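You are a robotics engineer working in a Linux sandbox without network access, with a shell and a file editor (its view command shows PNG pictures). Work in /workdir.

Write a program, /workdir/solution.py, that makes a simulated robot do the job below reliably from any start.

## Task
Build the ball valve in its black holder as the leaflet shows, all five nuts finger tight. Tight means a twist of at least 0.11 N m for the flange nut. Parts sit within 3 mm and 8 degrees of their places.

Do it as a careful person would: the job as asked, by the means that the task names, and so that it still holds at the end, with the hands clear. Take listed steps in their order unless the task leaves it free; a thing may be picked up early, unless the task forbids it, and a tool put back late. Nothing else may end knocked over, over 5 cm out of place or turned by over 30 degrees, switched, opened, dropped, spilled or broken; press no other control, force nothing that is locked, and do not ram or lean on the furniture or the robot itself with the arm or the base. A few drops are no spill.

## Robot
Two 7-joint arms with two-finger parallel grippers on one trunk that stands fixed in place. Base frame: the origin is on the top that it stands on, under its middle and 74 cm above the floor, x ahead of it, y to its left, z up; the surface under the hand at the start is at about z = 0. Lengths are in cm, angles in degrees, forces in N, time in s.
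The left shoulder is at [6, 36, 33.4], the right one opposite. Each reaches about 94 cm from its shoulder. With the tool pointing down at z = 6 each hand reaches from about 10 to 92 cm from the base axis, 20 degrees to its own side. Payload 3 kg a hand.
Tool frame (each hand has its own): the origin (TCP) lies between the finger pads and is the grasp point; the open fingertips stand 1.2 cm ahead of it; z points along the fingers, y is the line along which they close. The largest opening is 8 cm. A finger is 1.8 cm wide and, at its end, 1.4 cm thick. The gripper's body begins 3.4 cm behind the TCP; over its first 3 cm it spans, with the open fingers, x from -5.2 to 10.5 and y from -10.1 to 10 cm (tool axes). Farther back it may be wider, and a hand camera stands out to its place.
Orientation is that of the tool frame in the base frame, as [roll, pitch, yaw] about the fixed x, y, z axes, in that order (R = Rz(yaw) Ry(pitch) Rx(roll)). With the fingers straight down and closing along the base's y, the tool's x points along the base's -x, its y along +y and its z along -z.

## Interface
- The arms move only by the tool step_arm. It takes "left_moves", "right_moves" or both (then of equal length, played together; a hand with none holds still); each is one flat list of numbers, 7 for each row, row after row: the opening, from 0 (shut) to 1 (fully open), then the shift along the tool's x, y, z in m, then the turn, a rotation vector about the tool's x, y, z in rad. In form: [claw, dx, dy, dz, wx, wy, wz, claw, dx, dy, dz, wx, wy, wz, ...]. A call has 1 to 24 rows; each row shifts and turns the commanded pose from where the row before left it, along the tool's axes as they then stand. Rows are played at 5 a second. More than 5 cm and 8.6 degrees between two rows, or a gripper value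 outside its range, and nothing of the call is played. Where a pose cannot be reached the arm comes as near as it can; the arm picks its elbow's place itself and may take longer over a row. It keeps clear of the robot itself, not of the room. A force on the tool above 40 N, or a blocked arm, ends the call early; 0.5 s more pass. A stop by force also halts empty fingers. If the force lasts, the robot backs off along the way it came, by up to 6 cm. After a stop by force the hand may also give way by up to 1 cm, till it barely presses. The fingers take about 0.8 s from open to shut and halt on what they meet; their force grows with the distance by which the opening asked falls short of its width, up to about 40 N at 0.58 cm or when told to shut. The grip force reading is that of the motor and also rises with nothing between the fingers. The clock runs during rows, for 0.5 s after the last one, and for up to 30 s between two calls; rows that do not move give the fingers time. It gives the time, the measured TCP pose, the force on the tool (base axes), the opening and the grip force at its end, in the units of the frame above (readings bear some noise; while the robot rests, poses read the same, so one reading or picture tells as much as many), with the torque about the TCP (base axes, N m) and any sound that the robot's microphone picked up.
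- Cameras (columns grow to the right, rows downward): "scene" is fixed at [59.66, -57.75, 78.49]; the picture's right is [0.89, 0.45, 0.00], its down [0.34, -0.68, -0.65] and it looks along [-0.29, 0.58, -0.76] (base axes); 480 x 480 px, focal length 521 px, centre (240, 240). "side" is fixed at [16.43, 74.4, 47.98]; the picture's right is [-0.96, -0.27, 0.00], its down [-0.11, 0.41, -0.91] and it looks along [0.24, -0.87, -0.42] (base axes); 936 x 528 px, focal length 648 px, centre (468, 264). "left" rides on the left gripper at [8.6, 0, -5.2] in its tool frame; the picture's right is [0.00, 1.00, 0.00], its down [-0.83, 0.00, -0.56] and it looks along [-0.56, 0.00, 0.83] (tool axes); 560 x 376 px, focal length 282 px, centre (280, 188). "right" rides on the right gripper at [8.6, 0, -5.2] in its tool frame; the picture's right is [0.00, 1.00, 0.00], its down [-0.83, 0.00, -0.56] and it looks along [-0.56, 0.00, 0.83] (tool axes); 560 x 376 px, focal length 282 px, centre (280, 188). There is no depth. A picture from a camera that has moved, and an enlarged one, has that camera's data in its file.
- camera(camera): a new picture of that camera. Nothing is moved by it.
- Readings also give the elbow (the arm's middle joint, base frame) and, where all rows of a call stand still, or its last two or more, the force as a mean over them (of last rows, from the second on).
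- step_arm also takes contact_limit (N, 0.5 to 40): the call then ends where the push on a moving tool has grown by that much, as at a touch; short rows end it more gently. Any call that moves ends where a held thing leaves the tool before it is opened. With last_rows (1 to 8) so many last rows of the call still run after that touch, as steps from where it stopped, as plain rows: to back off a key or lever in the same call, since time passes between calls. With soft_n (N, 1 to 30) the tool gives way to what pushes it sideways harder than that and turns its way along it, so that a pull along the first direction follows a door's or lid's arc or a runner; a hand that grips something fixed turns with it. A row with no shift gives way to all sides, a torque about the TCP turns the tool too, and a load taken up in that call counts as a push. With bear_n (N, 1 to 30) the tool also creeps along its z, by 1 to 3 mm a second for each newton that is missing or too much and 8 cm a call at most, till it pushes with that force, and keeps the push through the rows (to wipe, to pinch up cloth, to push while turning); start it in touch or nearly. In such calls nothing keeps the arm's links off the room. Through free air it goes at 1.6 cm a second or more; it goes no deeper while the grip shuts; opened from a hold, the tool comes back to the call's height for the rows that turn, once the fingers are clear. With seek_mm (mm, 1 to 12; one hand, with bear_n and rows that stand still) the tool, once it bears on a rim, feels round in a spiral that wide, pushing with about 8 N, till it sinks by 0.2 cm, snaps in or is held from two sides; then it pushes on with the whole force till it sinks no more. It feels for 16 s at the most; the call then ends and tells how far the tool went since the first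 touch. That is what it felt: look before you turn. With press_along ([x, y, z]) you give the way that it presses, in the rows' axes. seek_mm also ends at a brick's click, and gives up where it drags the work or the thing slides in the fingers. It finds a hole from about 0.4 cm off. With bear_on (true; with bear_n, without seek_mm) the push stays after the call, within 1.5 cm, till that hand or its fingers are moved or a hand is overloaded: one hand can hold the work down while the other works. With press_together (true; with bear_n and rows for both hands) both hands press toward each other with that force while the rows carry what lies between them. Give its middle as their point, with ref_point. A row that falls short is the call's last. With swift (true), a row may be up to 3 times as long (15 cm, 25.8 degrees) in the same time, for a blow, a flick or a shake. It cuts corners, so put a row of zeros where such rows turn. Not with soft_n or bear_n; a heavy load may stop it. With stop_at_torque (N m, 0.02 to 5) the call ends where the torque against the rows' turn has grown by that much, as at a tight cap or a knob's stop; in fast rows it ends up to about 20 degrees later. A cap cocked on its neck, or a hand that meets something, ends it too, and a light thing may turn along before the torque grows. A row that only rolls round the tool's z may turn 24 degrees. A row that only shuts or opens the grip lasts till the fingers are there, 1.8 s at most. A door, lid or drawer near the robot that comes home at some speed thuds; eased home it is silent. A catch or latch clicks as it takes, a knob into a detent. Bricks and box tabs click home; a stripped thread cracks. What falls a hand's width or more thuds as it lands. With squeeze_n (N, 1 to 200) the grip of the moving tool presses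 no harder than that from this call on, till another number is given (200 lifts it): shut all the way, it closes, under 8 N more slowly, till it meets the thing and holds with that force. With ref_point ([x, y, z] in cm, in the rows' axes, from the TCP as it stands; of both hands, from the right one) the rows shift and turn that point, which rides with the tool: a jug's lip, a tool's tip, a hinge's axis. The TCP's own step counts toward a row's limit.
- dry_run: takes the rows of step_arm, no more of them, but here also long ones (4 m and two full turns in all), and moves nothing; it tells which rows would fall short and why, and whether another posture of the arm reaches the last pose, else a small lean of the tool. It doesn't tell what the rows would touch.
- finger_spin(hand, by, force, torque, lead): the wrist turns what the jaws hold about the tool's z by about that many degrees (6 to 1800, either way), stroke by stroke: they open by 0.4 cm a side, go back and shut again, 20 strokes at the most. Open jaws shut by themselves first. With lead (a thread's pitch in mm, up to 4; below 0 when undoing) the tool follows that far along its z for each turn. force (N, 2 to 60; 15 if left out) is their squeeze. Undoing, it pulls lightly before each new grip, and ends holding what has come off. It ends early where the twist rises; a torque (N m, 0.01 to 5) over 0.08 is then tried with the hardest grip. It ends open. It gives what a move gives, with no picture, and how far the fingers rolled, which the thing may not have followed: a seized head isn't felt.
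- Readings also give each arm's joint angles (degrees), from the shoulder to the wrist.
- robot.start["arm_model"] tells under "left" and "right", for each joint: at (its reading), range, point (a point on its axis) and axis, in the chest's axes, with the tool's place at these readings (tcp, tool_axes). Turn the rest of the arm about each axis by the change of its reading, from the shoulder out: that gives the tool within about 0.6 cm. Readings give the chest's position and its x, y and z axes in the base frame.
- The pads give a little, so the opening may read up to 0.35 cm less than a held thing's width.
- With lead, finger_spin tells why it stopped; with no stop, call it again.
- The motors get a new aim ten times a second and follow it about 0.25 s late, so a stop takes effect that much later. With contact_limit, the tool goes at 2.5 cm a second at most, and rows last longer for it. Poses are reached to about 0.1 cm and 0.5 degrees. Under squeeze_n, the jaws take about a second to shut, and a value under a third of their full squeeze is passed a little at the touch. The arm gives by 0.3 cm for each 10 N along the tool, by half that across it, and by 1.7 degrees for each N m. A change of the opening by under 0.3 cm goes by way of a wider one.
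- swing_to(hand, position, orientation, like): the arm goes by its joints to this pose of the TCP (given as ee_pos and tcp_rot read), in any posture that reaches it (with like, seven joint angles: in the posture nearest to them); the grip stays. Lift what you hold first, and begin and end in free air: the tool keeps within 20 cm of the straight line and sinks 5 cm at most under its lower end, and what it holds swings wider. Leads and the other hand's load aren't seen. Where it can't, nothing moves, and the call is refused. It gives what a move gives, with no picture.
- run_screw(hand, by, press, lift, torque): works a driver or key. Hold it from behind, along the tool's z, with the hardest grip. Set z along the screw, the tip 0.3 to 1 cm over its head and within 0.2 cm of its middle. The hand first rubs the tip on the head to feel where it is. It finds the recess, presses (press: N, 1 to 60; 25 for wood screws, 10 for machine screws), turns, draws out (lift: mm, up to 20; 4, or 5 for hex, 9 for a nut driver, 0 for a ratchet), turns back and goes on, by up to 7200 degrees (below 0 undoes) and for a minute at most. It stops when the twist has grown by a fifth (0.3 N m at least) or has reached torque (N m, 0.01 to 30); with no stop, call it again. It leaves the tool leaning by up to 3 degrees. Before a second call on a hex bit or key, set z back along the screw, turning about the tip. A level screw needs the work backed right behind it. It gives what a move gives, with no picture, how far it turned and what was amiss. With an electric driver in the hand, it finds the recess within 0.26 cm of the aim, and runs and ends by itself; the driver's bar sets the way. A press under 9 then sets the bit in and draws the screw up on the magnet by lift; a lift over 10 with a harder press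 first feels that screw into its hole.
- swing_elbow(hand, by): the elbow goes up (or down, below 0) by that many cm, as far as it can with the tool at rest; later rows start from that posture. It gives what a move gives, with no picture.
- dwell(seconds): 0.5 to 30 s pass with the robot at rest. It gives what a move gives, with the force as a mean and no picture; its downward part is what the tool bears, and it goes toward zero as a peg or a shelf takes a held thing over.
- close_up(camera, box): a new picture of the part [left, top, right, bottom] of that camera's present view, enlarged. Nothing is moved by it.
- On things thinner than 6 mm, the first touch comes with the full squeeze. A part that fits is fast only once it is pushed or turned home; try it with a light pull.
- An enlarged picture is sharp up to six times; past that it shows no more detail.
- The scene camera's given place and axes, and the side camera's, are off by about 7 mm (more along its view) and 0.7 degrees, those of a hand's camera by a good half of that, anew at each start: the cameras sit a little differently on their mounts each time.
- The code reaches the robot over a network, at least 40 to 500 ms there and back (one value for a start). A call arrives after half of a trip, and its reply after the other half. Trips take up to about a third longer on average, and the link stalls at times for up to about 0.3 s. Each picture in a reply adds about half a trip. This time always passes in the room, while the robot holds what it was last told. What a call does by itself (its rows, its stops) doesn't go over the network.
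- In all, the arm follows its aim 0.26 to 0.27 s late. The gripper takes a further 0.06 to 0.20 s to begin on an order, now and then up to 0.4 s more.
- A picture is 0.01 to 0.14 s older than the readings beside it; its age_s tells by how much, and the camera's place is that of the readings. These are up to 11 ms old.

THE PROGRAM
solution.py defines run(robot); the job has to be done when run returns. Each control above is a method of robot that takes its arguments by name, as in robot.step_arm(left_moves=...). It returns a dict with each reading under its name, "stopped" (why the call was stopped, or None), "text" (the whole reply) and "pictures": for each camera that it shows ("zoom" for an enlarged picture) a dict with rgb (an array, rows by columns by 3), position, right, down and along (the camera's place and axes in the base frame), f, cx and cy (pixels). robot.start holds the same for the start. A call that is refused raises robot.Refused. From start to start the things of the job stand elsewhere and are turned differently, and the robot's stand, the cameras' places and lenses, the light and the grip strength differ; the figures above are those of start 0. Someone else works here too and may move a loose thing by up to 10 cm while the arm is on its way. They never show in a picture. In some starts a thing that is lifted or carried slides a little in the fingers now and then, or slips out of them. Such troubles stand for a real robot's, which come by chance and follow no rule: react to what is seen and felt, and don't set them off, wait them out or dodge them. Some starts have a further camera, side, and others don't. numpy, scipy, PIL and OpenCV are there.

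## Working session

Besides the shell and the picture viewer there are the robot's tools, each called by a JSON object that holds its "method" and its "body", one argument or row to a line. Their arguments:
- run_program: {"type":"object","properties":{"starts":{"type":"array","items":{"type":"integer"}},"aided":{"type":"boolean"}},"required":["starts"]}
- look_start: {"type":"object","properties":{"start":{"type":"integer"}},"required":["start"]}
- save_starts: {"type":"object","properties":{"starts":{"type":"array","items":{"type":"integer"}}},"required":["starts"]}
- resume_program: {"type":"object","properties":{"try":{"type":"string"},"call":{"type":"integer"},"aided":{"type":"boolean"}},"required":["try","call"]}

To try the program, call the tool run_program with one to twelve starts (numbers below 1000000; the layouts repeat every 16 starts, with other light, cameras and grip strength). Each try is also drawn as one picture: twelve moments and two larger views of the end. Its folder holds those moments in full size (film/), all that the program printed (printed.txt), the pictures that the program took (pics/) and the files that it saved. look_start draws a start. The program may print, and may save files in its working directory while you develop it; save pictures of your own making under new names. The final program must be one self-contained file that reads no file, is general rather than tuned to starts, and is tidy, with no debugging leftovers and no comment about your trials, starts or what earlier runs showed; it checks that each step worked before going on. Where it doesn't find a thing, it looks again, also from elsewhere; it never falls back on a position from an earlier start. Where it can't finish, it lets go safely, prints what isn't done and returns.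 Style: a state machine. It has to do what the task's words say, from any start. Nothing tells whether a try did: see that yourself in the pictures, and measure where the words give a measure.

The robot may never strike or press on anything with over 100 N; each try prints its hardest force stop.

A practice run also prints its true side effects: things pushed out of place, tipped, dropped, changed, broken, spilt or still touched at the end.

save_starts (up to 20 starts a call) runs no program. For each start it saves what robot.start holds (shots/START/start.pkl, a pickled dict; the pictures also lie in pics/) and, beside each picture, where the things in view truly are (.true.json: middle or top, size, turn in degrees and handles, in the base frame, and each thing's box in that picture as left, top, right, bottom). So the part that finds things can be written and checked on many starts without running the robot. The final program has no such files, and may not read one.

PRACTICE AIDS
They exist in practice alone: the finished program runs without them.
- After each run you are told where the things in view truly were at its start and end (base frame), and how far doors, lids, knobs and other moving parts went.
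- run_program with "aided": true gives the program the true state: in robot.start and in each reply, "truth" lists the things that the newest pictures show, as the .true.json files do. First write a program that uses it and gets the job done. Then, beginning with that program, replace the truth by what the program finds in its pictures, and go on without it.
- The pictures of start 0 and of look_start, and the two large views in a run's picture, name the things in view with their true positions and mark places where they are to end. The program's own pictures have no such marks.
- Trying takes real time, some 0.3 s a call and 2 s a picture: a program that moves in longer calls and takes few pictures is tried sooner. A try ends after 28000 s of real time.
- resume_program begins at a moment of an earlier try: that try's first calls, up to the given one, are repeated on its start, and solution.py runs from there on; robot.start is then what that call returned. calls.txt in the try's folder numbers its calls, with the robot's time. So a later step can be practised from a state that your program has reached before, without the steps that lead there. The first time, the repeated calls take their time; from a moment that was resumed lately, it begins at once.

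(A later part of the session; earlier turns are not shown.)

```bash
cd /workdir; cat src/a_head.py src/b_shapes.py src/c_parts.py
```

```text
"""Assemble the ball valve in its holder with two arms.

Lengths are in cm and angles in degrees.  Poses are 4 x 4 matrices in the base frame.
"""
import contextlib
import copy
import functools
import itertools
from dataclasses import dataclass, field, replace

import cv2
import numpy as np
from scipy import ndimage
from scipy.spatial.transform import Rotation

# ---------------------------------------------------------------- geometry

X, Y, Z = np.eye(3)


def unit(v):
    v = np.asarray(v, float)
    return v / np.sqrt((v * v).sum(-1, keepdims=True) + 1e-24)


def frame(origin=(0, 0, 0), rotation=None):
    pose = np.eye(4)
    pose[:3, 3] = origin
    if rotation is not None:
        pose[:3, :3] = rotation
    return pose


def shift(x=0.0, y=0.0, z=0.0):
    return frame((x, y, z))


def turn(axis, degrees):
    return frame(rotation=cv2.Rodrigues(unit(axis) * np.radians(degrees))[0])


def inverse(pose):
    return frame(-pose[:3, :3].T @ pose[:3, 3], pose[:3, :3].T)


def apply(pose, points):
    return np.asarray(points, float) @ pose[:3, :3].T + pose[:3, 3]


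def rotvec(rotation):
    return Rotation.from_matrix(rotation[:3, :3]).as_rotvec()


def angle_of(rotation):
    return np.degrees(np.arccos(np.clip((np.trace(rotation[:3, :3]) - 1) / 2, -1, 1)))


def angle_between(a, b):
    return np.degrees(np.arccos(np.clip(unit(a) @ unit(b), -1, 1)))


def yaw_of(pose):
    return np.degrees(np.arctan2(pose[1, 0], pose[0, 0]))


def tilt_of(pose):
    return angle_between(pose[:3, 2], Z)


def wrap(degrees, period=360.0):
    return (degrees + period / 2) % period - period / 2


def distance(a, b):
    return float(np.linalg.norm(a[:3, 3] - b[:3, 3]))


def align(a, b):
    """The shortest turn that takes direction a to direction b."""
    axis = np.cross(a, b)
    if np.linalg.norm(axis) < 1e-9:
        axis = np.cross(a, X if abs(a[0]) < 0.9 else Y)
    return turn(axis, angle_between(a, b))


def nudged(pose, step):
    """The pose shifted by step[:3] and turned about its origin by step[3:] (rad), in base axes."""
    return frame(pose[:3, 3] + step[:3], cv2.Rodrigues(np.array(step[3:], float))[0] @ pose[:3, :3])


def between(a, b, share):
    return nudged(a, share * np.r_[b[:3, 3] - a[:3, 3], rotvec(b[:3, :3] @ a[:3, :3].T)])


# ---------------------------------------------------------------- shapes


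class Outline:
    """A convex polygon grown by a radius: a circle, a rounded rectangle or a hexagon."""

    def __init__(self, corners, radius=0.0):
        self.corners = np.array(corners, float).reshape(-1, 2)
        self.radius = radius
        sides = np.roll(self.corners, -1, axis=0) - self.corners
        self.normals = unit(sides[:, ::-1] * [1, -1])
        self.middle = self.corners.mean(0)
        self.size = np.linalg.norm(self.corners[0] - self.middle) + radius

    def depth(self, xy):
        """How far points lie inside; negative outside."""
        if len(self.corners) == 1:
            return self.radius - np.hypot(xy[..., 0] - self.corners[0, 0], xy[..., 1] - self.corners[0, 1])
        beyond = xy @ self.normals.T - (self.corners * self.normals).sum(1)
        if self.radius == 0:
            return -beyond.max(-1)
        return self.radius - np.linalg.norm(np.maximum(beyond, 0), axis=-1) - np.minimum(beyond.max(-1), 0)

    def sample(self, spacing):
        """Points along the outline and their outward normals."""
        if len(self.corners) == 1:
            angles = np.linspace(0, 2 * np.pi, 4 * max(4, round(1.57 * self.radius / spacing)), endpoint=False)
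            normals = np.c_[np.cos(angles), np.sin(angles)]
            return self.corners + self.radius * normals, normals
        points, normals = [], []
        for a, b, n, n_next in zip(self.corners, np.roll(self.corners, -1, axis=0),
                                   self.normals, np.roll(self.normals, -1, axis=0)):
            count = max(2, round(np.linalg.norm(b - a) / spacing))
            for share in (np.arange(count) + 0.5) / count:
                points.append(a + share * (b - a) + self.radius * n)
                normals.append(n)
            count = round(1.57 * self.radius / spacing)
            for share in (np.arange(count) + 0.5) / max(count, 1):
                normals.append(unit(n + share * (n_next - n)))
                points.append(b + self.radius * normals[-1])
        return np.array(points), np.array(normals)

    def ridges(self, eye):
        """Where the upright edges of its prism stand as seen from the eye, and their normals."""
        if self.radius == 0:
            return self.corners, unit(self.normals + np.roll(self.normals, 1, axis=0))
        sight = self.corners - eye
        bearing = np.arctan2(sight[:, 1], sight[:, 0])
        swept = wrap(bearing - bearing[0], 2 * np.pi)
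        outer = np.array([np.argmax(swept), np.argmin(swept)])
        graze = np.arcsin(np.minimum(self.radius / np.linalg.norm(sight[outer], axis=1), 1))
        angles = bearing[outer] + np.array([1, -1]) * (np.pi / 2 + graze)
        normals = np.c_[np.cos(angles), np.sin(angles)]
        return self.corners[outer] + self.radius * normals, normals


def circle(diameter, x=0.0, y=0.0):
    return Outline([x, y], diameter / 2)


def rectangle(length, width, radius=0.0, x=0.0, y=0.0):
    a, b = length / 2 - radius, width / 2 - radius
    return Outline(np.array([[a, -b], [a, b], [-a, b], [-a, -b]]) + [x, y], radius)


def hexagon(flats):
    angles = np.radians(np.arange(6) * 60)
    return Outline(np.c_[np.cos(angles), np.sin(angles)] * flats / np.sqrt(3))


@dataclass
class Slab:
    """An outline drawn out from z = low to z = high, less its holes.

    edges names those that show in a picture: t(op), b(ottom), s(ides) and h(oles).
    """
    outline: Outline
    low: float
    high: float
    holes: tuple = ()
    edges: str = "tbsh"
    pose: np.ndarray = field(default_factory=lambda: np.eye(4))

    def depth(self, points):
        local = apply(inverse(self.pose), points)
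        depth = np.minimum(local[..., 2] - self.low, self.high - local[..., 2])
        depth = np.minimum(depth, self.outline.depth(local[..., :2]))
        for hole in self.holes:
            depth = np.minimum(depth, -hole.depth(local[..., :2]))
        return depth

    def hides(self, points, eye):
        """Which of the points this slab hides from the eye."""
        back = inverse(self.pose)
        start = apply(back, points)
        ray = unit(apply(back, eye) - start)
        slope = np.where(np.abs(ray[:, 2]) < 1e-6, 1e-6, ray[:, 2])
        limits = (np.array([[self.low + 0.02], [self.high - 0.02]]) - start[:, 2]) / slope
        level = np.maximum((ray[:, :2] ** 2).sum(1), 1e-6)
        nearest = ((self.outline.middle - start[:, :2]) * ray[:, :2]).sum(1) / level
        across = self.outline.size / np.sqrt(level)
        near = np.maximum(np.maximum(np.minimum(*limits), nearest - across), 0.03)
        far = np.minimum(np.maximum(*limits), nearest + across)
        hidden = far > near
        steps = near[hidden, None] + (far - near)[hidden, None] * (np.arange(15) / 14)
        xy = start[hidden, None, :2] + steps[..., None] * ray[hidden, None, :2]
        inside = self.outline.depth(xy) > 0.015
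        for hole in self.holes:
            inside &= hole.depth(xy) < -0.015
        hidden[hidden] = inside.any(1)
        return hidden

    def hull(self, spacing=0.25):
        """Points round its top and its bottom."""
        xy = self.outline.sample(spacing)[0] if self.outline.radius else self.outline.corners
        return apply(self.pose, np.vstack([np.c_[xy, np.full(len(xy), z)] for z in (self.low, self.high)]))

    def rims(self, spacing):
        """Points, tangents, side normals and face normals of the level edges."""
        found = []
        outlines = [(self.outline, 1, "t" in self.edges, "b" in self.edges)]
        outlines += [(hole, -1, "h" in self.edges, "h" in self.edges and "b" in self.edges) for hole in self.holes]
        for outline, outward, top, bottom in outlines:
            xy, normals = outline.sample(spacing)
            zeros = np.zeros(len(xy))
            for shown, z, face in ((top, self.high, 1), (bottom, self.low, -1)):
                if shown:
                    found.append(np.stack([np.c_[xy, zeros + z], np.c_[-normals[:, 1], normals[:, 0], zeros],
                                           np.c_[outward * normals, zeros], np.outer(zeros + face, Z)]))
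        return self._placed(found)

    def uprights(self, eye, spacing):
        """The same for the upright edges, which depend on where the eye is."""
        eye = apply(inverse(self.pose), eye)[:2]
        if self.outline.depth(eye) >= 0:
            return self._placed([])
        xy, normals = self.outline.ridges(eye)
        count = max(1, round((self.high - self.low) / spacing))
        edges = np.zeros((4, count, len(xy), 3))
        edges[0, ..., :2], edges[1], edges[2, ..., :2], edges[3, ..., :2] = xy, Z, normals, unit(eye - xy)
        edges[0, ..., 2] = self.low + (np.arange(count)[:, None] + 0.5) / count * (self.high - self.low)
        return self._placed([edges.reshape(4, -1, 3)])

    def _placed(self, found):
        edges = np.concatenate(found + [np.zeros((4, 0, 3))], axis=1) @ self.pose[:3, :3].T
        edges[0] += self.pose[:3, 3]
        return edges


class Shape:
    """A rigid body made of slabs."""

    def __init__(self, slabs, spacing=0.15):
        self.slabs = self.solids = slabs
        self.spacing = spacing
        self.rims = np.concatenate([slab.rims(spacing) for slab in slabs], axis=1)
        self.hull = np.vstack([slab.hull() for slab in slabs])
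        self.middles = np.array([apply(slab.pose, [*slab.outline.middle, (slab.low + slab.high) / 2]) for slab in slabs])
        self.sizes = np.array([np.hypot(slab.outline.size, (slab.high - slab.low) / 2) for slab in slabs])
        self._sketches = {}

    def depth(self, points):
        return np.max([slab.depth(points) for slab in self.solids], axis=0)

    def hides(self, points, eye):
        hidden = np.zeros(len(points), bool)
        rays, toward = unit(points - eye), self.middles - eye
        misses = (toward * toward).sum(1) - np.maximum(rays @ toward.T, 0).max(0, initial=0) ** 2
        for k in np.flatnonzero(misses < self.sizes ** 2):
            hidden |= self.slabs[k].hides(points, eye)
        return hidden

    def contours(self, eye):
        return [slab.uprights(eye, self.spacing) for slab in self.slabs if "s" in slab.edges]

    def edges(self, eye):
        """Points and tangents of the edges that show from the eye, all in the body's frame."""
        points, tangents, sides, faces = np.concatenate([self.rims] + self.contours(eye), axis=1)
        sight = eye - points
        facing = ((sight * sides).sum(1) > 0) | ((sight * faces).sum(1) > 0)
        points, tangents = points[facing], tangents[facing]
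        shown = ~self.hides(points, eye)
        return points[shown], tangents[shown]

    def sketch(self, eye):
        """Nearly the same for a distant eye, but remembered."""
        key = tuple(np.round(12 * unit(eye)))
        if key not in self._sketches:
            self._sketches[key] = np.array(self.edges(35 * unit(key)), np.float32)
        return self._sketches[key]


class BallShape(Shape):
    """Slabs around a sphere that is bored along x."""

    def __init__(self, slabs, radius, bore):
        super().__init__(slabs)
        self.radius = radius
        self.flat = np.sqrt(radius ** 2 - bore ** 2 / 4)
        self.solids = slabs + [Slab(circle(2 * radius), -1.4, 1.4)]
        for side in (90, -90):
            rim = Slab(circle(2 * radius), 0, self.flat, (circle(bore),), "h", turn(Y, side)).rims(self.spacing)
            rim[2] = rim[0]
            self.rims = np.concatenate([self.rims, rim], axis=1)
        girth = Slab(circle(2 * radius), 0, 0, pose=turn(Y, 90)).hull()
        self.hull = np.vstack([self.hull, self.rims[0], girth])

    def hides(self, points, eye):
        ray = unit(eye - points)
        nearest = points + ray * np.maximum(-(points * ray).sum(1), 0)[:, None]
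        inside = np.linalg.norm(nearest, axis=1) < self.radius - 0.02
        return super().hides(points, eye) | (inside & (np.abs(nearest[:, 0]) < self.flat))

    def contours(self, eye):
        axes = align(Z, unit(eye))[:3, :3]
        rise = min(self.radius / np.linalg.norm(eye), 0.9)
        around = circle(2).sample(self.spacing / self.radius)[1]
        normals = np.c_[around * np.sqrt(1 - rise ** 2), np.full(len(around), rise)] @ axes.T
        tangents = np.c_[-around[:, 1], around[:, 0], np.zeros(len(around))] @ axes.T
        facing = np.outer(np.where(np.abs(normals[:, 0]) * self.radius < self.flat, 1, -1), eye)
        return super().contours(eye) + [np.stack([self.radius * normals, tangents, facing, facing])]


# ---------------------------------------------------------------- the holder, its trays and the leaflet
# The holder's frame: x along the pipe, y toward the leaflet, z = 0 on the table.

CORNERS = ((1, 1), (-1, -1), (1, -1), (-1, 1))
STUDS = [(3.5 * a, 1.9 * b) for a, b in CORNERS]
FLANGE = rectangle(9, 5.6, 0.95)
ON_SIDE = turn(Y, 90)


def holder_shape(outlines):
    """The holder with the housing; without outlines, only its round marks count as edges."""
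    top = "t" if outlines else ""
    cavity = (rectangle(4.75, 4.2),)
    return Shape([
        Slab(rectangle(15.8, 9.8), 0, 1.3, edges=top),
        Slab(rectangle(5.8, 5.2), 1.3, 5.6, cavity, ""),
        Slab(FLANGE, 5.55, 6.25, cavity, top + "h" * outlines),
        Slab(hexagon(3.2), 2.4, 5.9, edges="", pose=shift(z=4) @ ON_SIDE),
        Slab(hexagon(3.2), -5.9, -2.4, edges="", pose=shift(z=4) @ ON_SIDE),
        Slab(circle(1.38), 1.3, 2.1, edges="t"),
        *[Slab(circle(0.97, 6.8 * a, 3.8 * b), 1.3, 1.35, edges="t") for a, b in CORNERS],
        *[Slab(circle(0.8, *stud), 6.3, 8.55, edges="s") for stud in STUDS],
        *[Slab(circle(0.6, *stud), 8.5, 8.72, edges="t") for stud in STUDS],
    ], 0.3 if outlines else 0.12)


HOLDER, HOLDER_MARKS = holder_shape(True), holder_shape(False)


def fittings(*entries):
    return Shape([Slab(outline, 0.8, top) for outline, top in entries], 1.0)


SEAT_RACKS, BALL_CUP = ((-16.5, -6.5), (-23, -6.5)), (-31, -6.5)
TRAYS = Shape([Slab(rectangle(26, 23, x=x), 0, 0.8) for x in (-25.5, 25.5)], 1.0)
RACKS = fittings((rectangle(4.2, 4.6, 0.3, *BALL_CUP), 4.6), *[(rectangle(1.7, 4.9, 0.3, *at), 2.1) for at in SEAT_RACKS])
SHOULDERS = fittings(*[(circle(2.7, -16.5, y), 1.6) for y in (1, 7.5)])  # the levels at which washers lie on their pegs
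PEGS = fittings(*[(rectangle(0.6, 4, 0, x, 4), 1.7) for x in (-29.6, -24.4)],
                (circle(1.5, -16.5, 1), 1.6), (circle(1.15, -16.5, 1), 2.15),
                (circle(1.2, -16.5, 7.5), 1.6), (circle(0.7, -16.5, 7.5), 2.05),
                *[(circle(0.7, 15.9 + 4.8 * k, 1.5), 1.25) for k in range(5)],
                *[(circle(1.1, x, -6), 1.2) for x in (29, 34.5)],
                *[(rectangle(0.6, 1.6, 0, x, 7.75), 1.6) for x in (19, 28.5)],
                *[(circle(0.7, x + 12.2 * a, 10.7 * b), 0.85) for x in (-25.5, 25.5) for a, b in CORNERS])

# The leaflet's frame lies in the middle of its lower edge.
LEAFLET = Shape([Slab(rectangle(42, 30, y=15), -0.3, 0, edges="t", pose=turn(X, 60))], 1.0)
LEAFLET_STAND = Shape([Slab(rectangle(42, 19.5 - y, y=(19.5 + y) / 2), 0, min(1.9 * y + 1.9, 27), edges="")
                       for y in range(14)], 2.0)

# ---------------------------------------------------------------- the robot's own bodies


def block(x, y, z):
    return Slab(rectangle(x[1] - x[0], y[1] - y[0], 0, np.mean(x), np.mean(y)), *z, edges="")


def finger_blocks(opening):
    return [block((-half, half), sorted((side * opening / 2, side * (opening / 2 + thickness))), z)
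            for side in (1, -1)
            for half, thickness, z in ((0.9, 1.2, (-0.6, 1.2)), (1.0, 2.0, (-2.2, -0.6)), (1.1, 2.6, (-3.6, -2.2)))]


HAND_BLOCKS = [
    block((-2.1, 2.1), (-10.1, 10.1), (-6, -3.5)), block((-3.2, 3.2), (-10.1, 10.1), (-11, -6)),
    block((-5.2, -2.8), (-1.6, 1.6), (-8, -4.5)),
    block((2, 8), (-0.8, 0.8), (-9.5, -6.6)), block((7.5, 10.8), (-1.4, 1.4), (-8.2, -4.9)),
    Slab(circle(9.6), -16, -11, edges=""), Slab(circle(15), -30, -15, edges=""),
]
CAMERA = frame((8.63, 0, -5.15), np.array([[0, 1, 0], [-0.8267, 0, -0.5627], [-0.5627, 0, 0.8267]]).T)
TRUNK = Shape([Slab(circle(10), 0, 8), block((-8, 6.5), (-4, 4), (7, 10)), Slab(circle(5), 0, 60)], 2.0)
ARM_FOOT = Shape([Slab(rectangle(24, 19, 7, x=-4), 0, 6), Slab(circle(14), 0, 45)], 2.0)
TRUNK_BERTH, ARM_BERTH = (Shape([Slab(circle(width), 0, 45)], 2.0) for width in (7.2, 20.4))  # the robot keeps out of these

# ---------------------------------------------------------------- the loose parts


@dataclass(eq=False)
class Kind:
    """One sort of part.  Its frame stands upright, with the origin where the part is best recognised."""
    name: str
    colour: str
    shape: Shape
    twins: list  # turns that leave the part looking the same
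    rests: list  # attitudes in which it may be found
    clarity: float  # the share of its edges that a picture usually bears out
    grain: float = 0.07  # how finely its edges are searched for
    focus: tuple = (0, 0, 0)  # the point that has to be put in place most exactly

    @property
    def reach(self):
        return float(np.linalg.norm(self.shape.hull, axis=1).max())

    def lowest(self, pose):
        return float(apply(pose, self.shape.hull)[:, 2].min())


def spun(attitudes, step, period=360):
    return [turn(Z, yaw) @ attitude for attitude in attitudes for yaw in np.arange(0, period, step)]


def ring(name, colour, diameter, bore, height, clarity):
    shape = Shape([Slab(circle(diameter), -height / 2, height / 2, (circle(bore),), "tbh" + "s" * (height > 0.5))], 0.1)
    return Kind(name, colour, shape, spun([UPRIGHT, FLIPPED], 15),
                [UPRIGHT] + spun([turn(Y, 20), turn(Y, 40)], 30) + spun([ON_SIDE] * (height > 0.5), 20, 180), clarity)


UPRIGHT, FLIPPED = np.eye(4), turn(X, 180)
STUD_HOLES = [circle(0.93, *stud) for stud in STUDS]

SEAT = Kind("seat", "white",
            Shape([Slab(rectangle(3.8, 3.8, 0.58), -0.31, 0.31, (circle(2.25),), pose=ON_SIDE)]),
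            spun([turn(X, roll) for roll in (0, 90, 180, 270)], 180),
            spun([UPRIGHT], 10, 180) + spun([ON_SIDE], 10, 90), 0.68, 0.1)
BALL = Kind("ball", "steel",
            BallShape([Slab(circle(0.93), -2.39, -1.8, edges="bs"), Slab(circle(1.75), 1.4, 1.83, edges="t"),
                       Slab(circle(1.19), 1.83, 6.54, edges="ts"), Slab(rectangle(0.81, 0.81), 6.54, 7.46, edges="ts"),
                       Slab(circle(0.77), 7.46, 9.15, edges="ts")], 1.81, 1.97),
            spun([UPRIGHT], 180),
            spun([UPRIGHT], 15, 180) + spun([turn(Y, 99) @ turn(Z, roll) for roll in (0, 90)], 7.5), 0.63, 0.14)
THRUST_WASHER = ring("thrust washer", "black", 2.2, 1.3, 0.27, 0.78)
GASKET = Kind("gasket", "green",
              Shape([Slab(FLANGE, -0.1, 0.1, (rectangle(4.5, 3.92), *STUD_HOLES), "th")], 0.2),
              spun([UPRIGHT, FLIPPED], 180), spun([UPRIGHT, turn(Y, 11), turn(Y, -11)], 7.5, 180), 0.8, 0.15)
BONNET = Kind("bonnet", "brass",
              Shape([Slab(FLANGE, -0.75, 0, STUD_HOLES), Slab(circle(2.8), 0, 2.25, (circle(2.06),), "tsh")], 0.2),
              spun([UPRIGHT], 180), spun([UPRIGHT], 7.5, 180), 0.66, 0.15)
NUT = Kind("nut", "steel",
           Shape([Slab(circle(1.66), -0.6, -0.5, (circle(0.87),), "tbh"),
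                  Slab(hexagon(1.3), -0.5, 0.55, (circle(0.87),), "tsh")], 0.1),
           spun([UPRIGHT], 60),
           spun([UPRIGHT, FLIPPED], 15, 60) + spun([turn(Y, 101) @ turn(Z, 30)], 15)
           + spun([turn(Y, 38) @ turn(Z, roll) for roll in (0, 30)], 30), 0.63)
PACKING_RING = ring("packing ring", "white", 2.0, 1.27, 0.74, 0.85)
BUSH = Kind("gland bush", "brass",
            Shape([Slab(circle(1.88), -0.65, -0.15, edges="bs"), Slab(circle(2.73), -0.15, 0.62, (circle(1.25),))], 0.1),
            spun([UPRIGHT], 15), [UPRIGHT, FLIPPED] + spun([turn(Y, 20), turn(Y, 40), ON_SIDE], 30), 0.83)
HUB = -7.32
LEVER = Kind("lever", "red",
             Shape([Slab(rectangle(7.72, 1.93, 0.25), -0.26, 0.26, edges="tb"),
                    Slab(rectangle(3.2, 1.58, x=-5), -0.18, 0.18, edges="t"),
                    Slab(circle(2.56, HUB), -0.49, 0.49, (rectangle(0.86, 0.86, x=HUB),))], 0.15),
             [UPRIGHT, FLIPPED], spun([UPRIGHT, turn(X, 28), turn(X, -28)], 7.5), 0.7, 0.15, (HUB, 0, 0))
STEEL_WASHER = ring("steel washer", "steel", 2.15, 0.95, 0.2, 0.85)
KINDS = (SEAT, BALL, THRUST_WASHER, GASKET, BONNET, NUT, PACKING_RING, BUSH, LEVER, STEEL_WASHER)
```

```bash
cd /workdir; cat src/d_vision.py src/e_finding.py
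```

```text
# ---------------------------------------------------------------- pictures and edge fitting


class View:
    """A picture and its camera's pose.

    Pixels that bulky things cover are masked out; blockers are bodies close to what is looked at.
    """

    def __init__(self, picture, mount=None):
        self.rgb = np.ascontiguousarray(picture["rgb"])
        self.f = picture["f"]
        self.centre = np.array([picture["cx"], picture["cy"]]) - 0.5
        axes = np.column_stack([picture["right"], picture["down"], picture["along"]])
        self.reported = frame(picture["position"], Rotation.from_matrix(axes).as_matrix())
        self.pose = self.reported if mount is None else self.reported @ mount
        self.size = np.array(self.rgb.shape[1::-1])
        self.masked = np.zeros(self.rgb.shape[:2], np.uint8)
        self.blockers = []
        self._gradients, self._responses = {}, {}

    @property
    def eye(self):
        return self.pose[:3, 3]

    def project(self, points):
        local = (np.asarray(points, float) - self.eye) @ self.pose[:3, :3]
        return local[..., :2] / np.maximum(local[..., 2:], 1e-3) * self.f + self.centre

    def ray(self, pixels):
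        xy = (np.asarray(pixels, float) - self.centre) / self.f
        return np.concatenate([xy, np.ones_like(xy[..., :1])], axis=-1) @ self.pose[:3, :3].T

    def on_level(self, pixels, z):
        ray = self.ray(pixels)
        return self.eye + ray * (z - self.eye[2]) / np.minimum(ray[..., 2:], -1e-3)

    def scale(self, point):
        """Pixels to the cm at a point."""
        return self.f / max((point - self.eye) @ self.pose[:3, 2], 1.0)

    def silhouette(self, slabs, pose):
        covered = np.zeros_like(self.masked)
        for slab in slabs:
            points = apply(pose, slab.hull())
            ahead = (points - self.eye) @ self.pose[:3, 2]
            if ahead.max() > 1:
                farthest = points[np.argmax(ahead)]
                share = np.clip((ahead.max() - 1) / np.maximum(ahead.max() - ahead, 1e-6), 0, 1)
                pixels = self.project(farthest + share[:, None] * (points - farthest))
                cv2.fillConvexPoly(covered, cv2.convexHull(np.round(pixels).astype(np.int32)), 1)
        return covered

    def mask(self, slabs, pose, margin=0):
        """Mask what the slabs cover, and so many pixels round it."""
        self.masked |= cv2.dilate(self.silhouette(slabs, pose), np.ones((2 * margin + 1,) * 2, np.uint8))

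    def shows(self, points, margin=3):
        pixels = self.project(points)
        shown = ((pixels > margin) & (pixels < self.size - 1 - margin)).all(-1)
        shown[shown] = self.masked[tuple(pixels[shown].astype(int).T[::-1])] == 0
        for shape, pose in self.blockers:
            back = inverse(pose)
            shown[shown] = ~shape.hides(apply(back, points[shown]), apply(back, self.eye))
        return shown

    def without(self, shape, others=()):
        """The same picture with this shape no longer among the blockers, and with further ones."""
        view = copy.copy(self)
        view.blockers = [body for body in self.blockers if body[0] is not shape] + list(others)
        return view

    def rgb_at(self, points):
        return self.rgb[tuple(np.round(self.project(points)).astype(int).T[::-1])].astype(np.float32)

    def colours(self, rgb):
        """Which of these pixels of the picture are plainly green, red or of brass."""
        sample = self.rgb[::8, ::8].astype(np.float32) + 6
        red, green, blue = np.moveaxis(rgb.astype(np.float32) + 6, -1, 0)
        blue = blue * np.clip(np.median(sample[..., 1] / sample[..., 2]), 0.8, 1.15)
        is_red = (red > 1.7 * green) & (green < 1.35 * blue)
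        return {"green": (green > 1.15 * blue) & (green > 1.25 * red),
                "red": is_red,
                "brass": (red > 1.35 * blue) & (red > 0.85 * green) & ~is_red}

    def gradients(self, blur, zoom=1.0):
        image = np.sqrt(self.rgb.astype(np.float32) + 8) * 20
        image = cv2.GaussianBlur(cv2.resize(image, None, fx=zoom, fy=zoom, interpolation=cv2.INTER_AREA), (0, 0), blur)
        return [cv2.Sobel(image, cv2.CV_32F, *order) * (blur / 8) for order in ((1, 0), (0, 1))]

    def responses(self, zoom):
        """For eight directions, how surely (in per cent) an edge runs across each pixel of the shrunken picture."""
        if zoom not in self._responses:
            gx, gy = self.gradients(0.9, zoom)
            xx, xy, yy = (gx * gx).sum(-1), (gx * gy).sum(-1), (gy * gy).sum(-1)
            maps = []
            for angle in np.arange(8) * np.pi / 8:
                c, s = float(np.cos(angle)), float(np.sin(angle))
                strength = np.sqrt(np.maximum(4 * (c * c * xx + 2 * c * s * xy + s * s * yy) - 3 * (xx + yy), 0))
                worth = strength / (strength + 6)
                maps.append(np.pad(worth - 0.5 * cv2.blur(worth, (9, 9)), 1))
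            self._responses[zoom] = np.round(100 * np.array(maps)).astype(np.int8)
        return self._responses[zoom]

    def sweep(self, shape, pose, offsets, grain):
        """The summed edge response of the shape at each offset from the pose, and its number of points."""
        points, _, normals = self.model_edges(shape, pose, rough=True)
        step = len(points) // 120 + 1
        zoom = min(1.0, round(1 / (grain * self.scale(pose[:3, 3])), 1) or 0.1)
        maps = self.responses(zoom)
        direction = np.round(np.arctan2(normals[::step, 1], normals[::step, 0]) * 8 / np.pi).astype(int) % 8
        local = ((points[::step] - self.eye) @ self.pose[:3, :3]).astype(np.float32)
        moved = (offsets @ self.pose[:3, :3]).astype(np.float32)
        gain = np.float32(self.f * zoom) / np.maximum(local[:, 2, None] + moved[:, 2], 1)
        column, row = (np.clip((local[:, k, None] + moved[:, k]) * gain + float((self.centre[k] + 0.5) * zoom + 1),
                               0, maps.shape[2 - k] - 1).astype(np.int32) for k in (0, 1))
        index = (direction[:, None].astype(np.int32) * maps.shape[1] + row) * maps.shape[2] + column
        return maps.take(index).sum(0, dtype=np.int16) * (step / 100), len(points)

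    def edge_strength(self, pixels, normals, blur):
        """The contrast across the normals at these pixels (n, k, 2), less that along them."""
        if blur not in self._gradients:
            self._gradients[blur] = self.gradients(blur)
        gx, gy = (cv2.remap(g, pixels.astype(np.float32), None, cv2.INTER_LINEAR) for g in self._gradients[blur])
        nx, ny = normals[:, 0, None, None], normals[:, 1, None, None]
        across = ((gx * nx + gy * ny) ** 2).sum(-1)
        along = ((gy * nx - gx * ny) ** 2).sum(-1)
        return np.sqrt(np.maximum(across - 3 * along, 0))

    def model_edges(self, shape, pose, rough=False):
        """The shape's edge points that show here, their pixels and their normals in the picture."""
        eye = apply(inverse(pose), self.eye)
        points, tangents = shape.sketch(eye) if rough and np.linalg.norm(eye) > 25 else shape.edges(eye)
        points, tangents = apply(pose, points), tangents @ pose[:3, :3].T
        shown = self.shows(points)
        points, tangents = points[shown], tangents[shown]
        pixels = self.project(points)
        direction = unit(self.project(points + 0.01 * tangents) - pixels)
        return points, pixels, direction[:, ::-1] * [1, -1]

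    def match(self, pixels, normals, reach):
        """For each model edge, the offset of the likeliest picture edge within reach, and its weight."""
        blur = 1.0 if reach < 8 else 1.6
        offsets = np.linspace(-reach, reach, 2 * int(np.ceil(reach / blur * 1.5)) + 1)
        strength = self.edge_strength(pixels[:, None] + offsets[:, None] * normals[:, None], normals, blur)
        before, here, after = strength[:, :-2], strength[:, 1:-1], strength[:, 2:]
        worth = here / (here + 6) * (here > before) * (here >= after) * (here > 0.8)
        best = np.argmax(worth * np.exp(-(offsets[1:-1] / reach) ** 2), axis=1)
        rows = np.arange(len(pixels))
        a, b, c = before[rows, best], here[rows, best], after[rows, best]
        fine = np.clip((c - a) / (2 * np.maximum(2 * b - a - c, 1e-6)), -0.5, 0.5)
        return offsets[best + 1] + fine * (offsets[1] - offsets[0]), worth[rows, best]

    def sensitivity(self, points, normals):
        """How many pixels each edge moves along its normal per cm that its point moves."""
        local = (points - self.eye) @ self.pose[:3, :3]
        inward = -(normals * local[:, :2]).sum(1) / local[:, 2]
        return np.c_[normals, inward] * (self.f / local[:, 2:]) @ self.pose[:3, :3].T


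def grid(radius, step, heights=(0.0,)):
    """Offsets that fill a level disc at each of the heights."""
    ticks = np.arange(-round(radius / step), round(radius / step) + 1) * step
    offsets = np.array(list(itertools.product(ticks, ticks, heights)))
    return offsets[np.hypot(offsets[:, 0], offsets[:, 1]) <= radius + step / 2]


def search(shape, poses, views, offsets, grain):
    """Each pose moved by the offset that best puts its edges on those in the views; the best comes first."""
    found = []
    for pose in poses:
        sums, counts = zip(*(view.sweep(shape, pose, offsets, grain) for view in views))
        scores = (np.sum(sums, axis=0) - 0.1 * sum(counts)) / np.sqrt(sum(counts) + 20)
        found.append((float(scores.max()), frame(offsets[np.argmax(scores)]) @ pose))
    return sorted(found, key=lambda entry: -entry[0])


def fit(shape, pose, views, spread, reaches=(0.3, 0.2, 0.12, 0.07, 0.05), prior=None):
    """Pull the shape's edges onto those in the views.

    spread gives how far the pose may plausibly lie from the prior: three shifts (cm) and three turns
    (degrees) along the base axes, or a 6 x 6 matrix whose columns are such steps (cm and rad).
    """
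    prior = pose if prior is None else prior
    if np.ndim(spread) == 1:
        spread = np.diag(np.r_[spread[:3], np.radians(spread[3:])])
    for reach in reaches:
        blocks = []
        for view in views:
            points, pixels, normals = view.model_edges(shape, pose)
            if len(points) >= 5:
                limit = max(2.5, reach * view.scale(pose[:3, 3]))
                offsets, worth = view.match(pixels, normals, limit)
                gain = view.sensitivity(points, normals)
                slopes = np.c_[gain, np.cross(points - pose[:3, 3], gain)]
                blocks.append(np.c_[np.c_[slopes, offsets] / limit, worth])
        if not blocks:
            break
        rows = np.vstack(blocks)
        moved = np.r_[pose[:3, 3] - prior[:3, 3], rotvec(pose @ inverse(prior))]
        amounts = robust_solve(rows[:, :6] @ spread, rows[:, 6] + rows[:, :6] @ moved, rows[:, 7], rows[:, 6])
        pose = nudged(prior, spread @ amounts)
    return pose


def robust_solve(slopes, offsets, worth, misfit):
    """Least squares that shrugs off stray matches; each unknown has a prior of one."""
    for width in (1.0, 0.6, 0.4, 0.3, 0.25):
        weights = 4 * worth / (1 + (misfit / width) ** 2) ** 1.5
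        normal = slopes.T @ (slopes * weights[:, None]) + np.eye(slopes.shape[1])
        amounts = np.linalg.solve(normal, slopes.T @ (weights * offsets))
        misfit = offsets - slopes @ amounts
    return amounts


def support(shape, pose, views, slack=0.04, along=None):
    """The share of the shape's visible edges that the views bear out.

    With along, each edge counts by how much a shift in that direction would move it.
    """
    borne, total = 0.0, 5.0 if along is None else 1.0
    for view in views:
        points, pixels, normals = view.model_edges(shape, pose)
        if len(points) >= 5:
            scale = view.scale(pose[:3, 3])
            limit = max(1.0, slack * scale)
            offsets, worth = view.match(pixels, normals, 2 * limit + 1)
            counts = np.ones(len(points)) if along is None else (view.sensitivity(points, normals) @ along / scale) ** 2
            borne += counts @ (np.minimum(2.5 * worth, 1) * np.exp(-(offsets / limit) ** 4 / 2))
            total += counts.sum()
    return float(borne / total)


def calibrate(views, holder):
    """Find each hand camera's true mount and the holder's pose from each hand's views of the holder."""
    hands = list(views)
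    guesses = [holder @ turn(Z, degrees) for degrees in (-3, -1.5, 0, 1.5, 3)]
    marks = HOLDER.rims[0, ::5]
    seen = {}
    for view in itertools.chain(*views.values()):
        view.pose = view.reported
        pose = search(HOLDER, guesses, [view], grid(2.0, 0.15), 0.15)[0][1]
        pose = fit(HOLDER_MARKS, pose, [view], (0.3, 0.3, 0.6, 1, 1, 1), (0.25, 0.15, 0.1))
        seen[view] = view.project(apply(pose, marks))
    spread = np.r_[1, 1, 0, 0, 0, 0.05, np.tile(np.repeat([0.5, 0.01], 3), len(hands))]
    steps, guess = np.zeros(len(spread)), holder
    for reach in (None, None, 0.15, 0.1, 0.07, 0.05, 0.05):
        blocks = []
        for k, hand in enumerate(hands):
            for view in views[hand]:
                view.pose = view.reported @ nudged(np.eye(4), steps[6 * k + 6:6 * k + 12])
                limit = max(2.5, (reach or 0.3) * view.scale(holder[:3, 3]))
                if reach:
                    points, pixels, normals = view.model_edges(HOLDER_MARKS, holder)
                    offsets, worth = view.match(pixels, normals, limit)
                else:
                    points, normals = np.repeat(apply(holder, marks), 2, axis=0), np.tile(np.eye(2), (len(marks), 1))
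                    offsets = (seen[view] - view.project(points[::2])).ravel()
                    worth = np.ones(len(points))
                gain = view.sensitivity(points, normals)
                slopes = np.zeros((len(points), len(spread)))
                slopes[:, :6] = np.c_[gain, np.cross(points - holder[:3, 3], gain)]
                slopes[:, 6 * k + 6:6 * k + 12] = -np.c_[gain @ view.pose[:3, :3],
                                                         np.cross(points - view.eye, gain) @ view.pose[:3, :3]]
                blocks.append(np.c_[np.c_[slopes, offsets] / limit, worth])
        rows = np.vstack(blocks)
        slopes, offsets, worth = rows[:, :-2], rows[:, -2], rows[:, -1]
        steps = spread * robust_solve(slopes * spread, offsets + slopes @ steps, worth, offsets * bool(reach))
        holder = nudged(guess, steps[:6])
    return {hand: nudged(np.eye(4), steps[6 * k + 6:6 * k + 12]) for k, hand in enumerate(hands)}, holder


def locate(kind, views, point, radius, ground, thorough=False):
    """The pose of a part of this kind near the point, and the merit of that find."""
    radius += 0.25 * min(kind.reach - 1, 3)
    heights = np.arange(0, 1.7, 2.5 * kind.grain) if len(views) > 1 else (0.0, 0.8)
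    floor = ground.height(point + grid(radius + 1, 1.0)).min()
    poses = [shift(*point[:2], floor - kind.lowest(rest)) @ rest for rest in kind.rests]
    spread = (0.2, 0.2, 0.3, 12, 12, 12) if len(views) > 1 else (0.2, 0.2, 0.1, 4, 4, 12)
    leaders = []
    for band in ([0.0], [0.8], heights) if thorough else (heights,):
        offsets = grid(radius, kind.grain * (2 if len(band) > 1 else 1.2), band)
        found = search(kind.shape, poses, views, offsets, 1.5 * kind.grain)
        tilts = [round(tilt_of(pose)) for _, pose in found]
        leaders += [pose for k, (_, pose) in enumerate(found) if k < 3 or tilts[k] not in tilts[:k]]
    pose, worth = best_fit(kind, leaders, views, spread)
    if thorough:
        poses = [frame(pose[:3, 3], rest[:3, :3]) for rest in kind.rests] + [pose @ roll for roll in spun([UPRIGHT], 10, 180)]
        found = search(kind.shape, poses, views, grid(0.12, 0.06, (-0.1, 0, 0.1)), 0.6 * kind.grain)
        pose, worth = best_fit(kind, [pose] + [each for _, each in found[:4]], views, spread)
    return pose, worth


def best_fit(kind, poses, views, spread):
    reaches = kind.grain * np.array([3, 2.2, 1.5, 1, 0.7])
    fits = [fit(kind.shape, pose, views, spread, reaches) for pose in poses]
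    return max(((pose, merit(kind, pose, views)) for pose in fits), key=lambda entry: entry[1])


def merit(kind, pose, views):
    """About 1 where the views show such a part in that pose, and well under 0.7 where they do not."""
    shown = max(view.shows(apply(pose, kind.shape.rims[0, ::3])).mean() for view in views)
    worth = support(kind.shape, pose, views) / kind.clarity * min(1.0, shown / 0.35)
    return worth if has_colour(kind, pose, views) else 0.6 * worth


def has_colour(kind, pose, views):
    """Whether the part's faces have its colour.  Brass may flare up white, and steel mirrors anything."""
    points, _, sides, faces = kind.shape.rims
    skin, normals = points - 0.18 * sides, faces
    if kind is SEAT:  # it is mostly seen edge-on
        skin, normals = np.vstack([skin, points - 0.25 * faces]), np.vstack([faces, sides])
    shades, shares = [], []
    for view in views:
        eye = apply(inverse(pose), view.eye)
        facing = (unit(eye - skin) * normals).sum(1) > 0.3 * (kind is SEAT)
        inner = apply(pose, skin[facing & ~kind.shape.hides(skin, eye) if kind is SEAT else facing])
        outer = pose[:3, 3] + np.pad(circle(2 * kind.reach + 1).sample(0.5)[0], ((0, 0), (0, 1)))
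        inner, outer = (view.rgb_at(spots[view.shows(spots)]) for spots in (inner, outer))
        if len(inner) > 5:
            around = np.median(outer.sum(1) if len(outer) > 5 else inner.sum(1))
            if kind.colour == "black":
                around = max(around, np.median(view.rgb[::8, ::8].sum(-1)))
            shades.append(np.median(inner.sum(1)) / around)
            shares.append({name: pixels.mean() for name, pixels in view.colours(inner).items()})
    if not shades:
        return False
    strongest = {name: max(share[name] for share in shares) for name in shares[0]}
    if kind.colour in strongest:
        return strongest[kind.colour] > 0.3 or (kind.colour == "brass" and min(shades) > 1.25)
    tints = [max(share.values()) for share in shares]
    if (np.mean(tints) if kind.colour == "white" else max(tints)) > 0.5:
        return False
    return (max(shades) < 0.75) == (kind.colour == "black") or kind in (NUT, BALL)


def settled(kind, pose, views, ground):
    """The pose made exact if the part plainly stands flat on a level surface."""
    under = ground.height(apply(pose, kind.shape.rims[0]))
    for rest in (UPRIGHT, FLIPPED):
        tilt = align((pose @ rest)[:3, 2], Z)
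        level = frame(pose[:3, 3], (tilt @ pose)[:3, :3])
        level[2, 3] += under.max() - kind.lowest(level)
        if np.ptp(under) < 0.1 and angle_of(tilt) < 20 / np.sqrt(kind.reach) and distance(level, pose) < 0.3:
            level, worth = best_fit(kind, [level], views, (0.2, 0.2, 0.02, 0, 0, 10))
            if worth > merit(kind, pose, views) - 0.12:
                return level
    return pose


def slid(kind, pose, pinched, axis, view):
    """The pose of a part that is pinched at a point along an axis: this one, unless it has plainly sunk or tipped."""
    downward = unit(np.cross(axis, np.cross(axis, Z)))

    def worth(candidate):
        return support(kind.shape, candidate, [view], 0.06, downward) + support(kind.shape, candidate, [view], 0.06)

    def refined(start, freedom):
        tipping = np.r_[np.cross(axis, start[:3, 3] - pinched), axis]
        spread = np.array([np.r_[0.005 * X, 0, 0, 0], np.r_[0.005 * Y, 0, 0, 0], np.r_[0.02 * axis, 0, 0, 0],
                           np.r_[freedom * downward, 0, 0, 0], 0.3 * freedom * tipping]).T
        return fit(kind.shape, start, [view], spread, (0.15, 0.1, 0.06, 0.04))

    sunk = np.outer(np.arange(-0.1, 2.0, 0.08), downward)
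    tipped = [frame(pinched) @ turn(axis, degrees) @ frame(-pinched) @ pose for degrees in range(-45, 46, 3)]
    poses = [refined(pose, 0.01), refined(max((frame(offset) @ pose for offset in sunk), key=worth), 0.03),
             refined(search(kind.shape, tipped, [view], sunk, kind.grain)[0][1], 0.05)]
    best = np.argmax([worth(each) - handicap for each, handicap in zip(poses, (0, 0.2, 0.4))])
    changed = np.linalg.norm(apply(poses[best], kind.focus) - apply(pose, kind.focus)) > 0.25 \
        or angle_of(inverse(pose) @ poses[best]) > 6
    now, before = (support(kind.shape, each, [view], 0.06) / kind.clarity for each in (poses[best], poses[0]))
    return poses[best] if best and changed and now > np.clip(1.8 * before, 0.42, 0.7) else pose


def blobs(view, colour, least_area, height):
    """The middles of the patches of this colour that are at least so many square cm, the largest first."""
    mask = view.colours(cv2.blur(view.rgb, (3, 3)))[colour].astype(np.uint8) & (1 - view.masked)
    _, _, stats, middles = cv2.connectedComponentsWithStats(cv2.morphologyEx(mask, cv2.MORPH_CLOSE, np.ones((5, 5))))
    points = view.on_level(middles[1:], height)
    areas = stats[1:, cv2.CC_STAT_AREA] / np.array([view.scale(point) ** 2 for point in points])
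    return [points[k] for k in np.argsort(-areas) if areas[k] > least_area]


def knots(view):
    """Points of the table round which edges run every way, each with its strength."""
    scale = view.scale(view.on_level(view.centre, 1.0))
    zoom = min(1.0, round(10 / scale, 1))
    gx, gy = view.gradients(0.9, zoom)
    damping = 1 / (np.sqrt((gx * gx + gy * gy).sum(-1)) + 3)
    xx, xy, yy = (cv2.GaussianBlur((a * b).sum(-1) * damping, (0, 0), 0.7 * scale * zoom)
                  for a, b in ((gx, gx), (gx, gy), (gy, gy)))
    strength = (xx + yy) / 2 - np.hypot((xx - yy) / 2, xy)
    peaks = (strength == ndimage.maximum_filter(strength, int(1.1 * scale * zoom) | 1)) & (strength > 1.2)
    points = view.on_level((np.argwhere(peaks)[:, ::-1] + 0.5) / zoom - 0.5, 1.2)
    shown = view.shows(points, 8)
    return list(zip(strength[peaks][shown], points[shown]))


@dataclass(eq=False)
class Spot:
    """Something that lies about: for each kind that it might be, its pose and the merit of that guess."""
    point: np.ndarray
    guesses: dict
    views: list = field(default_factory=list)  # the close views, once it has been examined

    LUMP = Shape([Slab(circle(1.5), -0.6, 0.4)])

    @property
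    def kind(self):
        best = max(self.guesses, key=self.merit)
        return best if self.merit(best) > 0.7 else None

    @property
    def pose(self):
        return frame(self.point) if self.kind is None else self.guesses[self.kind][0]

    @property
    def body(self):
        return self.LUMP if self.kind is None else self.kind.shape, self.pose

    def merit(self, kind):
        return self.guesses[kind][1] if kind in self.guesses else 0.0

    def promise(self, kind):
        return 1.6 * self.merit(kind) - 0.6 * max(map(self.merit, self.guesses))

    def covers(self, point, margin):
        shape, pose = self.body
        return shape.depth(apply(inverse(pose), point * [1, 1, 0] + np.outer(np.arange(0, 12, 0.3), Z))).max() > -margin


def guess(kinds, views, point, radius, ground):
    return Spot(point, {kind: locate(kind, views, point, radius, ground) for kind in kinds})


def find_spots(views, area, known, wanted, ground):
    """The spots in these views that are not known yet, as guesses among the wanted kinds.

    area holds points that cover the part of the table that counts.
    """
    def showing(point):
        shown = [view for view in views if view.shows(point[None], 8)[0]]
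        return sorted(shown, key=lambda view: np.linalg.norm(view.project(point) - view.centre))[:2]

    def strongest_knots():
        return sorted((knot for view in views for knot in knots(view)
                       if np.linalg.norm(area - knot[1], axis=1).min() < 3), key=lambda knot: -knot[0])

    found = []
    for kind in [kind for kind in (GASKET, LEVER, BONNET) if kind in wanted]:
        if kind is BONNET:
            points = [point for _, point in strongest_knots()]
        else:
            points = [point for view in views for point in blobs(view, kind.colour, 5, 1.3)[:1]]
        spots = [guess([kind], showing(point), point, 1.5, ground) for point in points[:25] if showing(point)]
        best = max(spots, key=lambda spot: spot.merit(kind), default=None)
        if best and best.kind:
            found.append(best)
            for view in views:
                view.mask(kind.shape.solids, best.pose, 3)
    small = [kind for kind in wanted if kind not in (GASKET, LEVER, BONNET)]
    for strength, point in strongest_knots():
        kinds = small if strength > 3 else [kind for kind in small if kind is STEEL_WASHER]
        if kinds and not any(spot.covers(point, 0.5) for spot in known + found):
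            found.append(guess(kinds, showing(point), point, 1.2, ground))
    return found


def find_holder(view):
    """The holder's pose, with its y axis away from the robot, or None."""
    brightness = view.rgb.max(-1).astype(np.float32)

    def surroundings(point):
        pixels = view.project(point * [1, 1, 0] + np.c_[circle(11).sample(0.5)[0], np.ones(68)])
        return np.percentile(cv2.remap(brightness, pixels[None].astype(np.float32), None, cv2.INTER_LINEAR,
                                       borderMode=cv2.BORDER_REPLICATE), 30)

    found = [search(HOLDER, [shift(*point[:2]) @ turn(Z, yaw) for yaw in range(0, 180, 6)], [view], grid(4, 0.3), 0.25)[0]
             for point in sorted(blobs(view, "brass", 8, 4.5), key=surroundings)[:3]]
    if not found:
        return None
    pose = fit(HOLDER, max(found, key=lambda entry: entry[0])[1], [view], (0.5, 0.5, 0, 0, 0, 4), (0.6, 0.4, 0.3))
    if support(HOLDER, pose, [view], 0.25) < 0.6:
        return None
    return pose if pose[:2, 1] @ pose[:2, 3] > 0 else pose @ turn(Z, 180)


def find_leaflet(views, holder):
    """The leaflet's pose behind the holder, or None."""
    guesses = [holder @ shift(y=20) @ turn(Z, yaw) for yaw in np.arange(-16, 17, 2)]
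    pose = search(LEAFLET, guesses, views, grid(17, 0.5), 0.5)[0][1]
    pose = fit(LEAFLET, pose, views, (1, 1, 0, 0, 0, 2), (0.8, 0.5, 0.4))
    return pose if support(LEAFLET, pose, views, 0.4) > 0.5 else None
```

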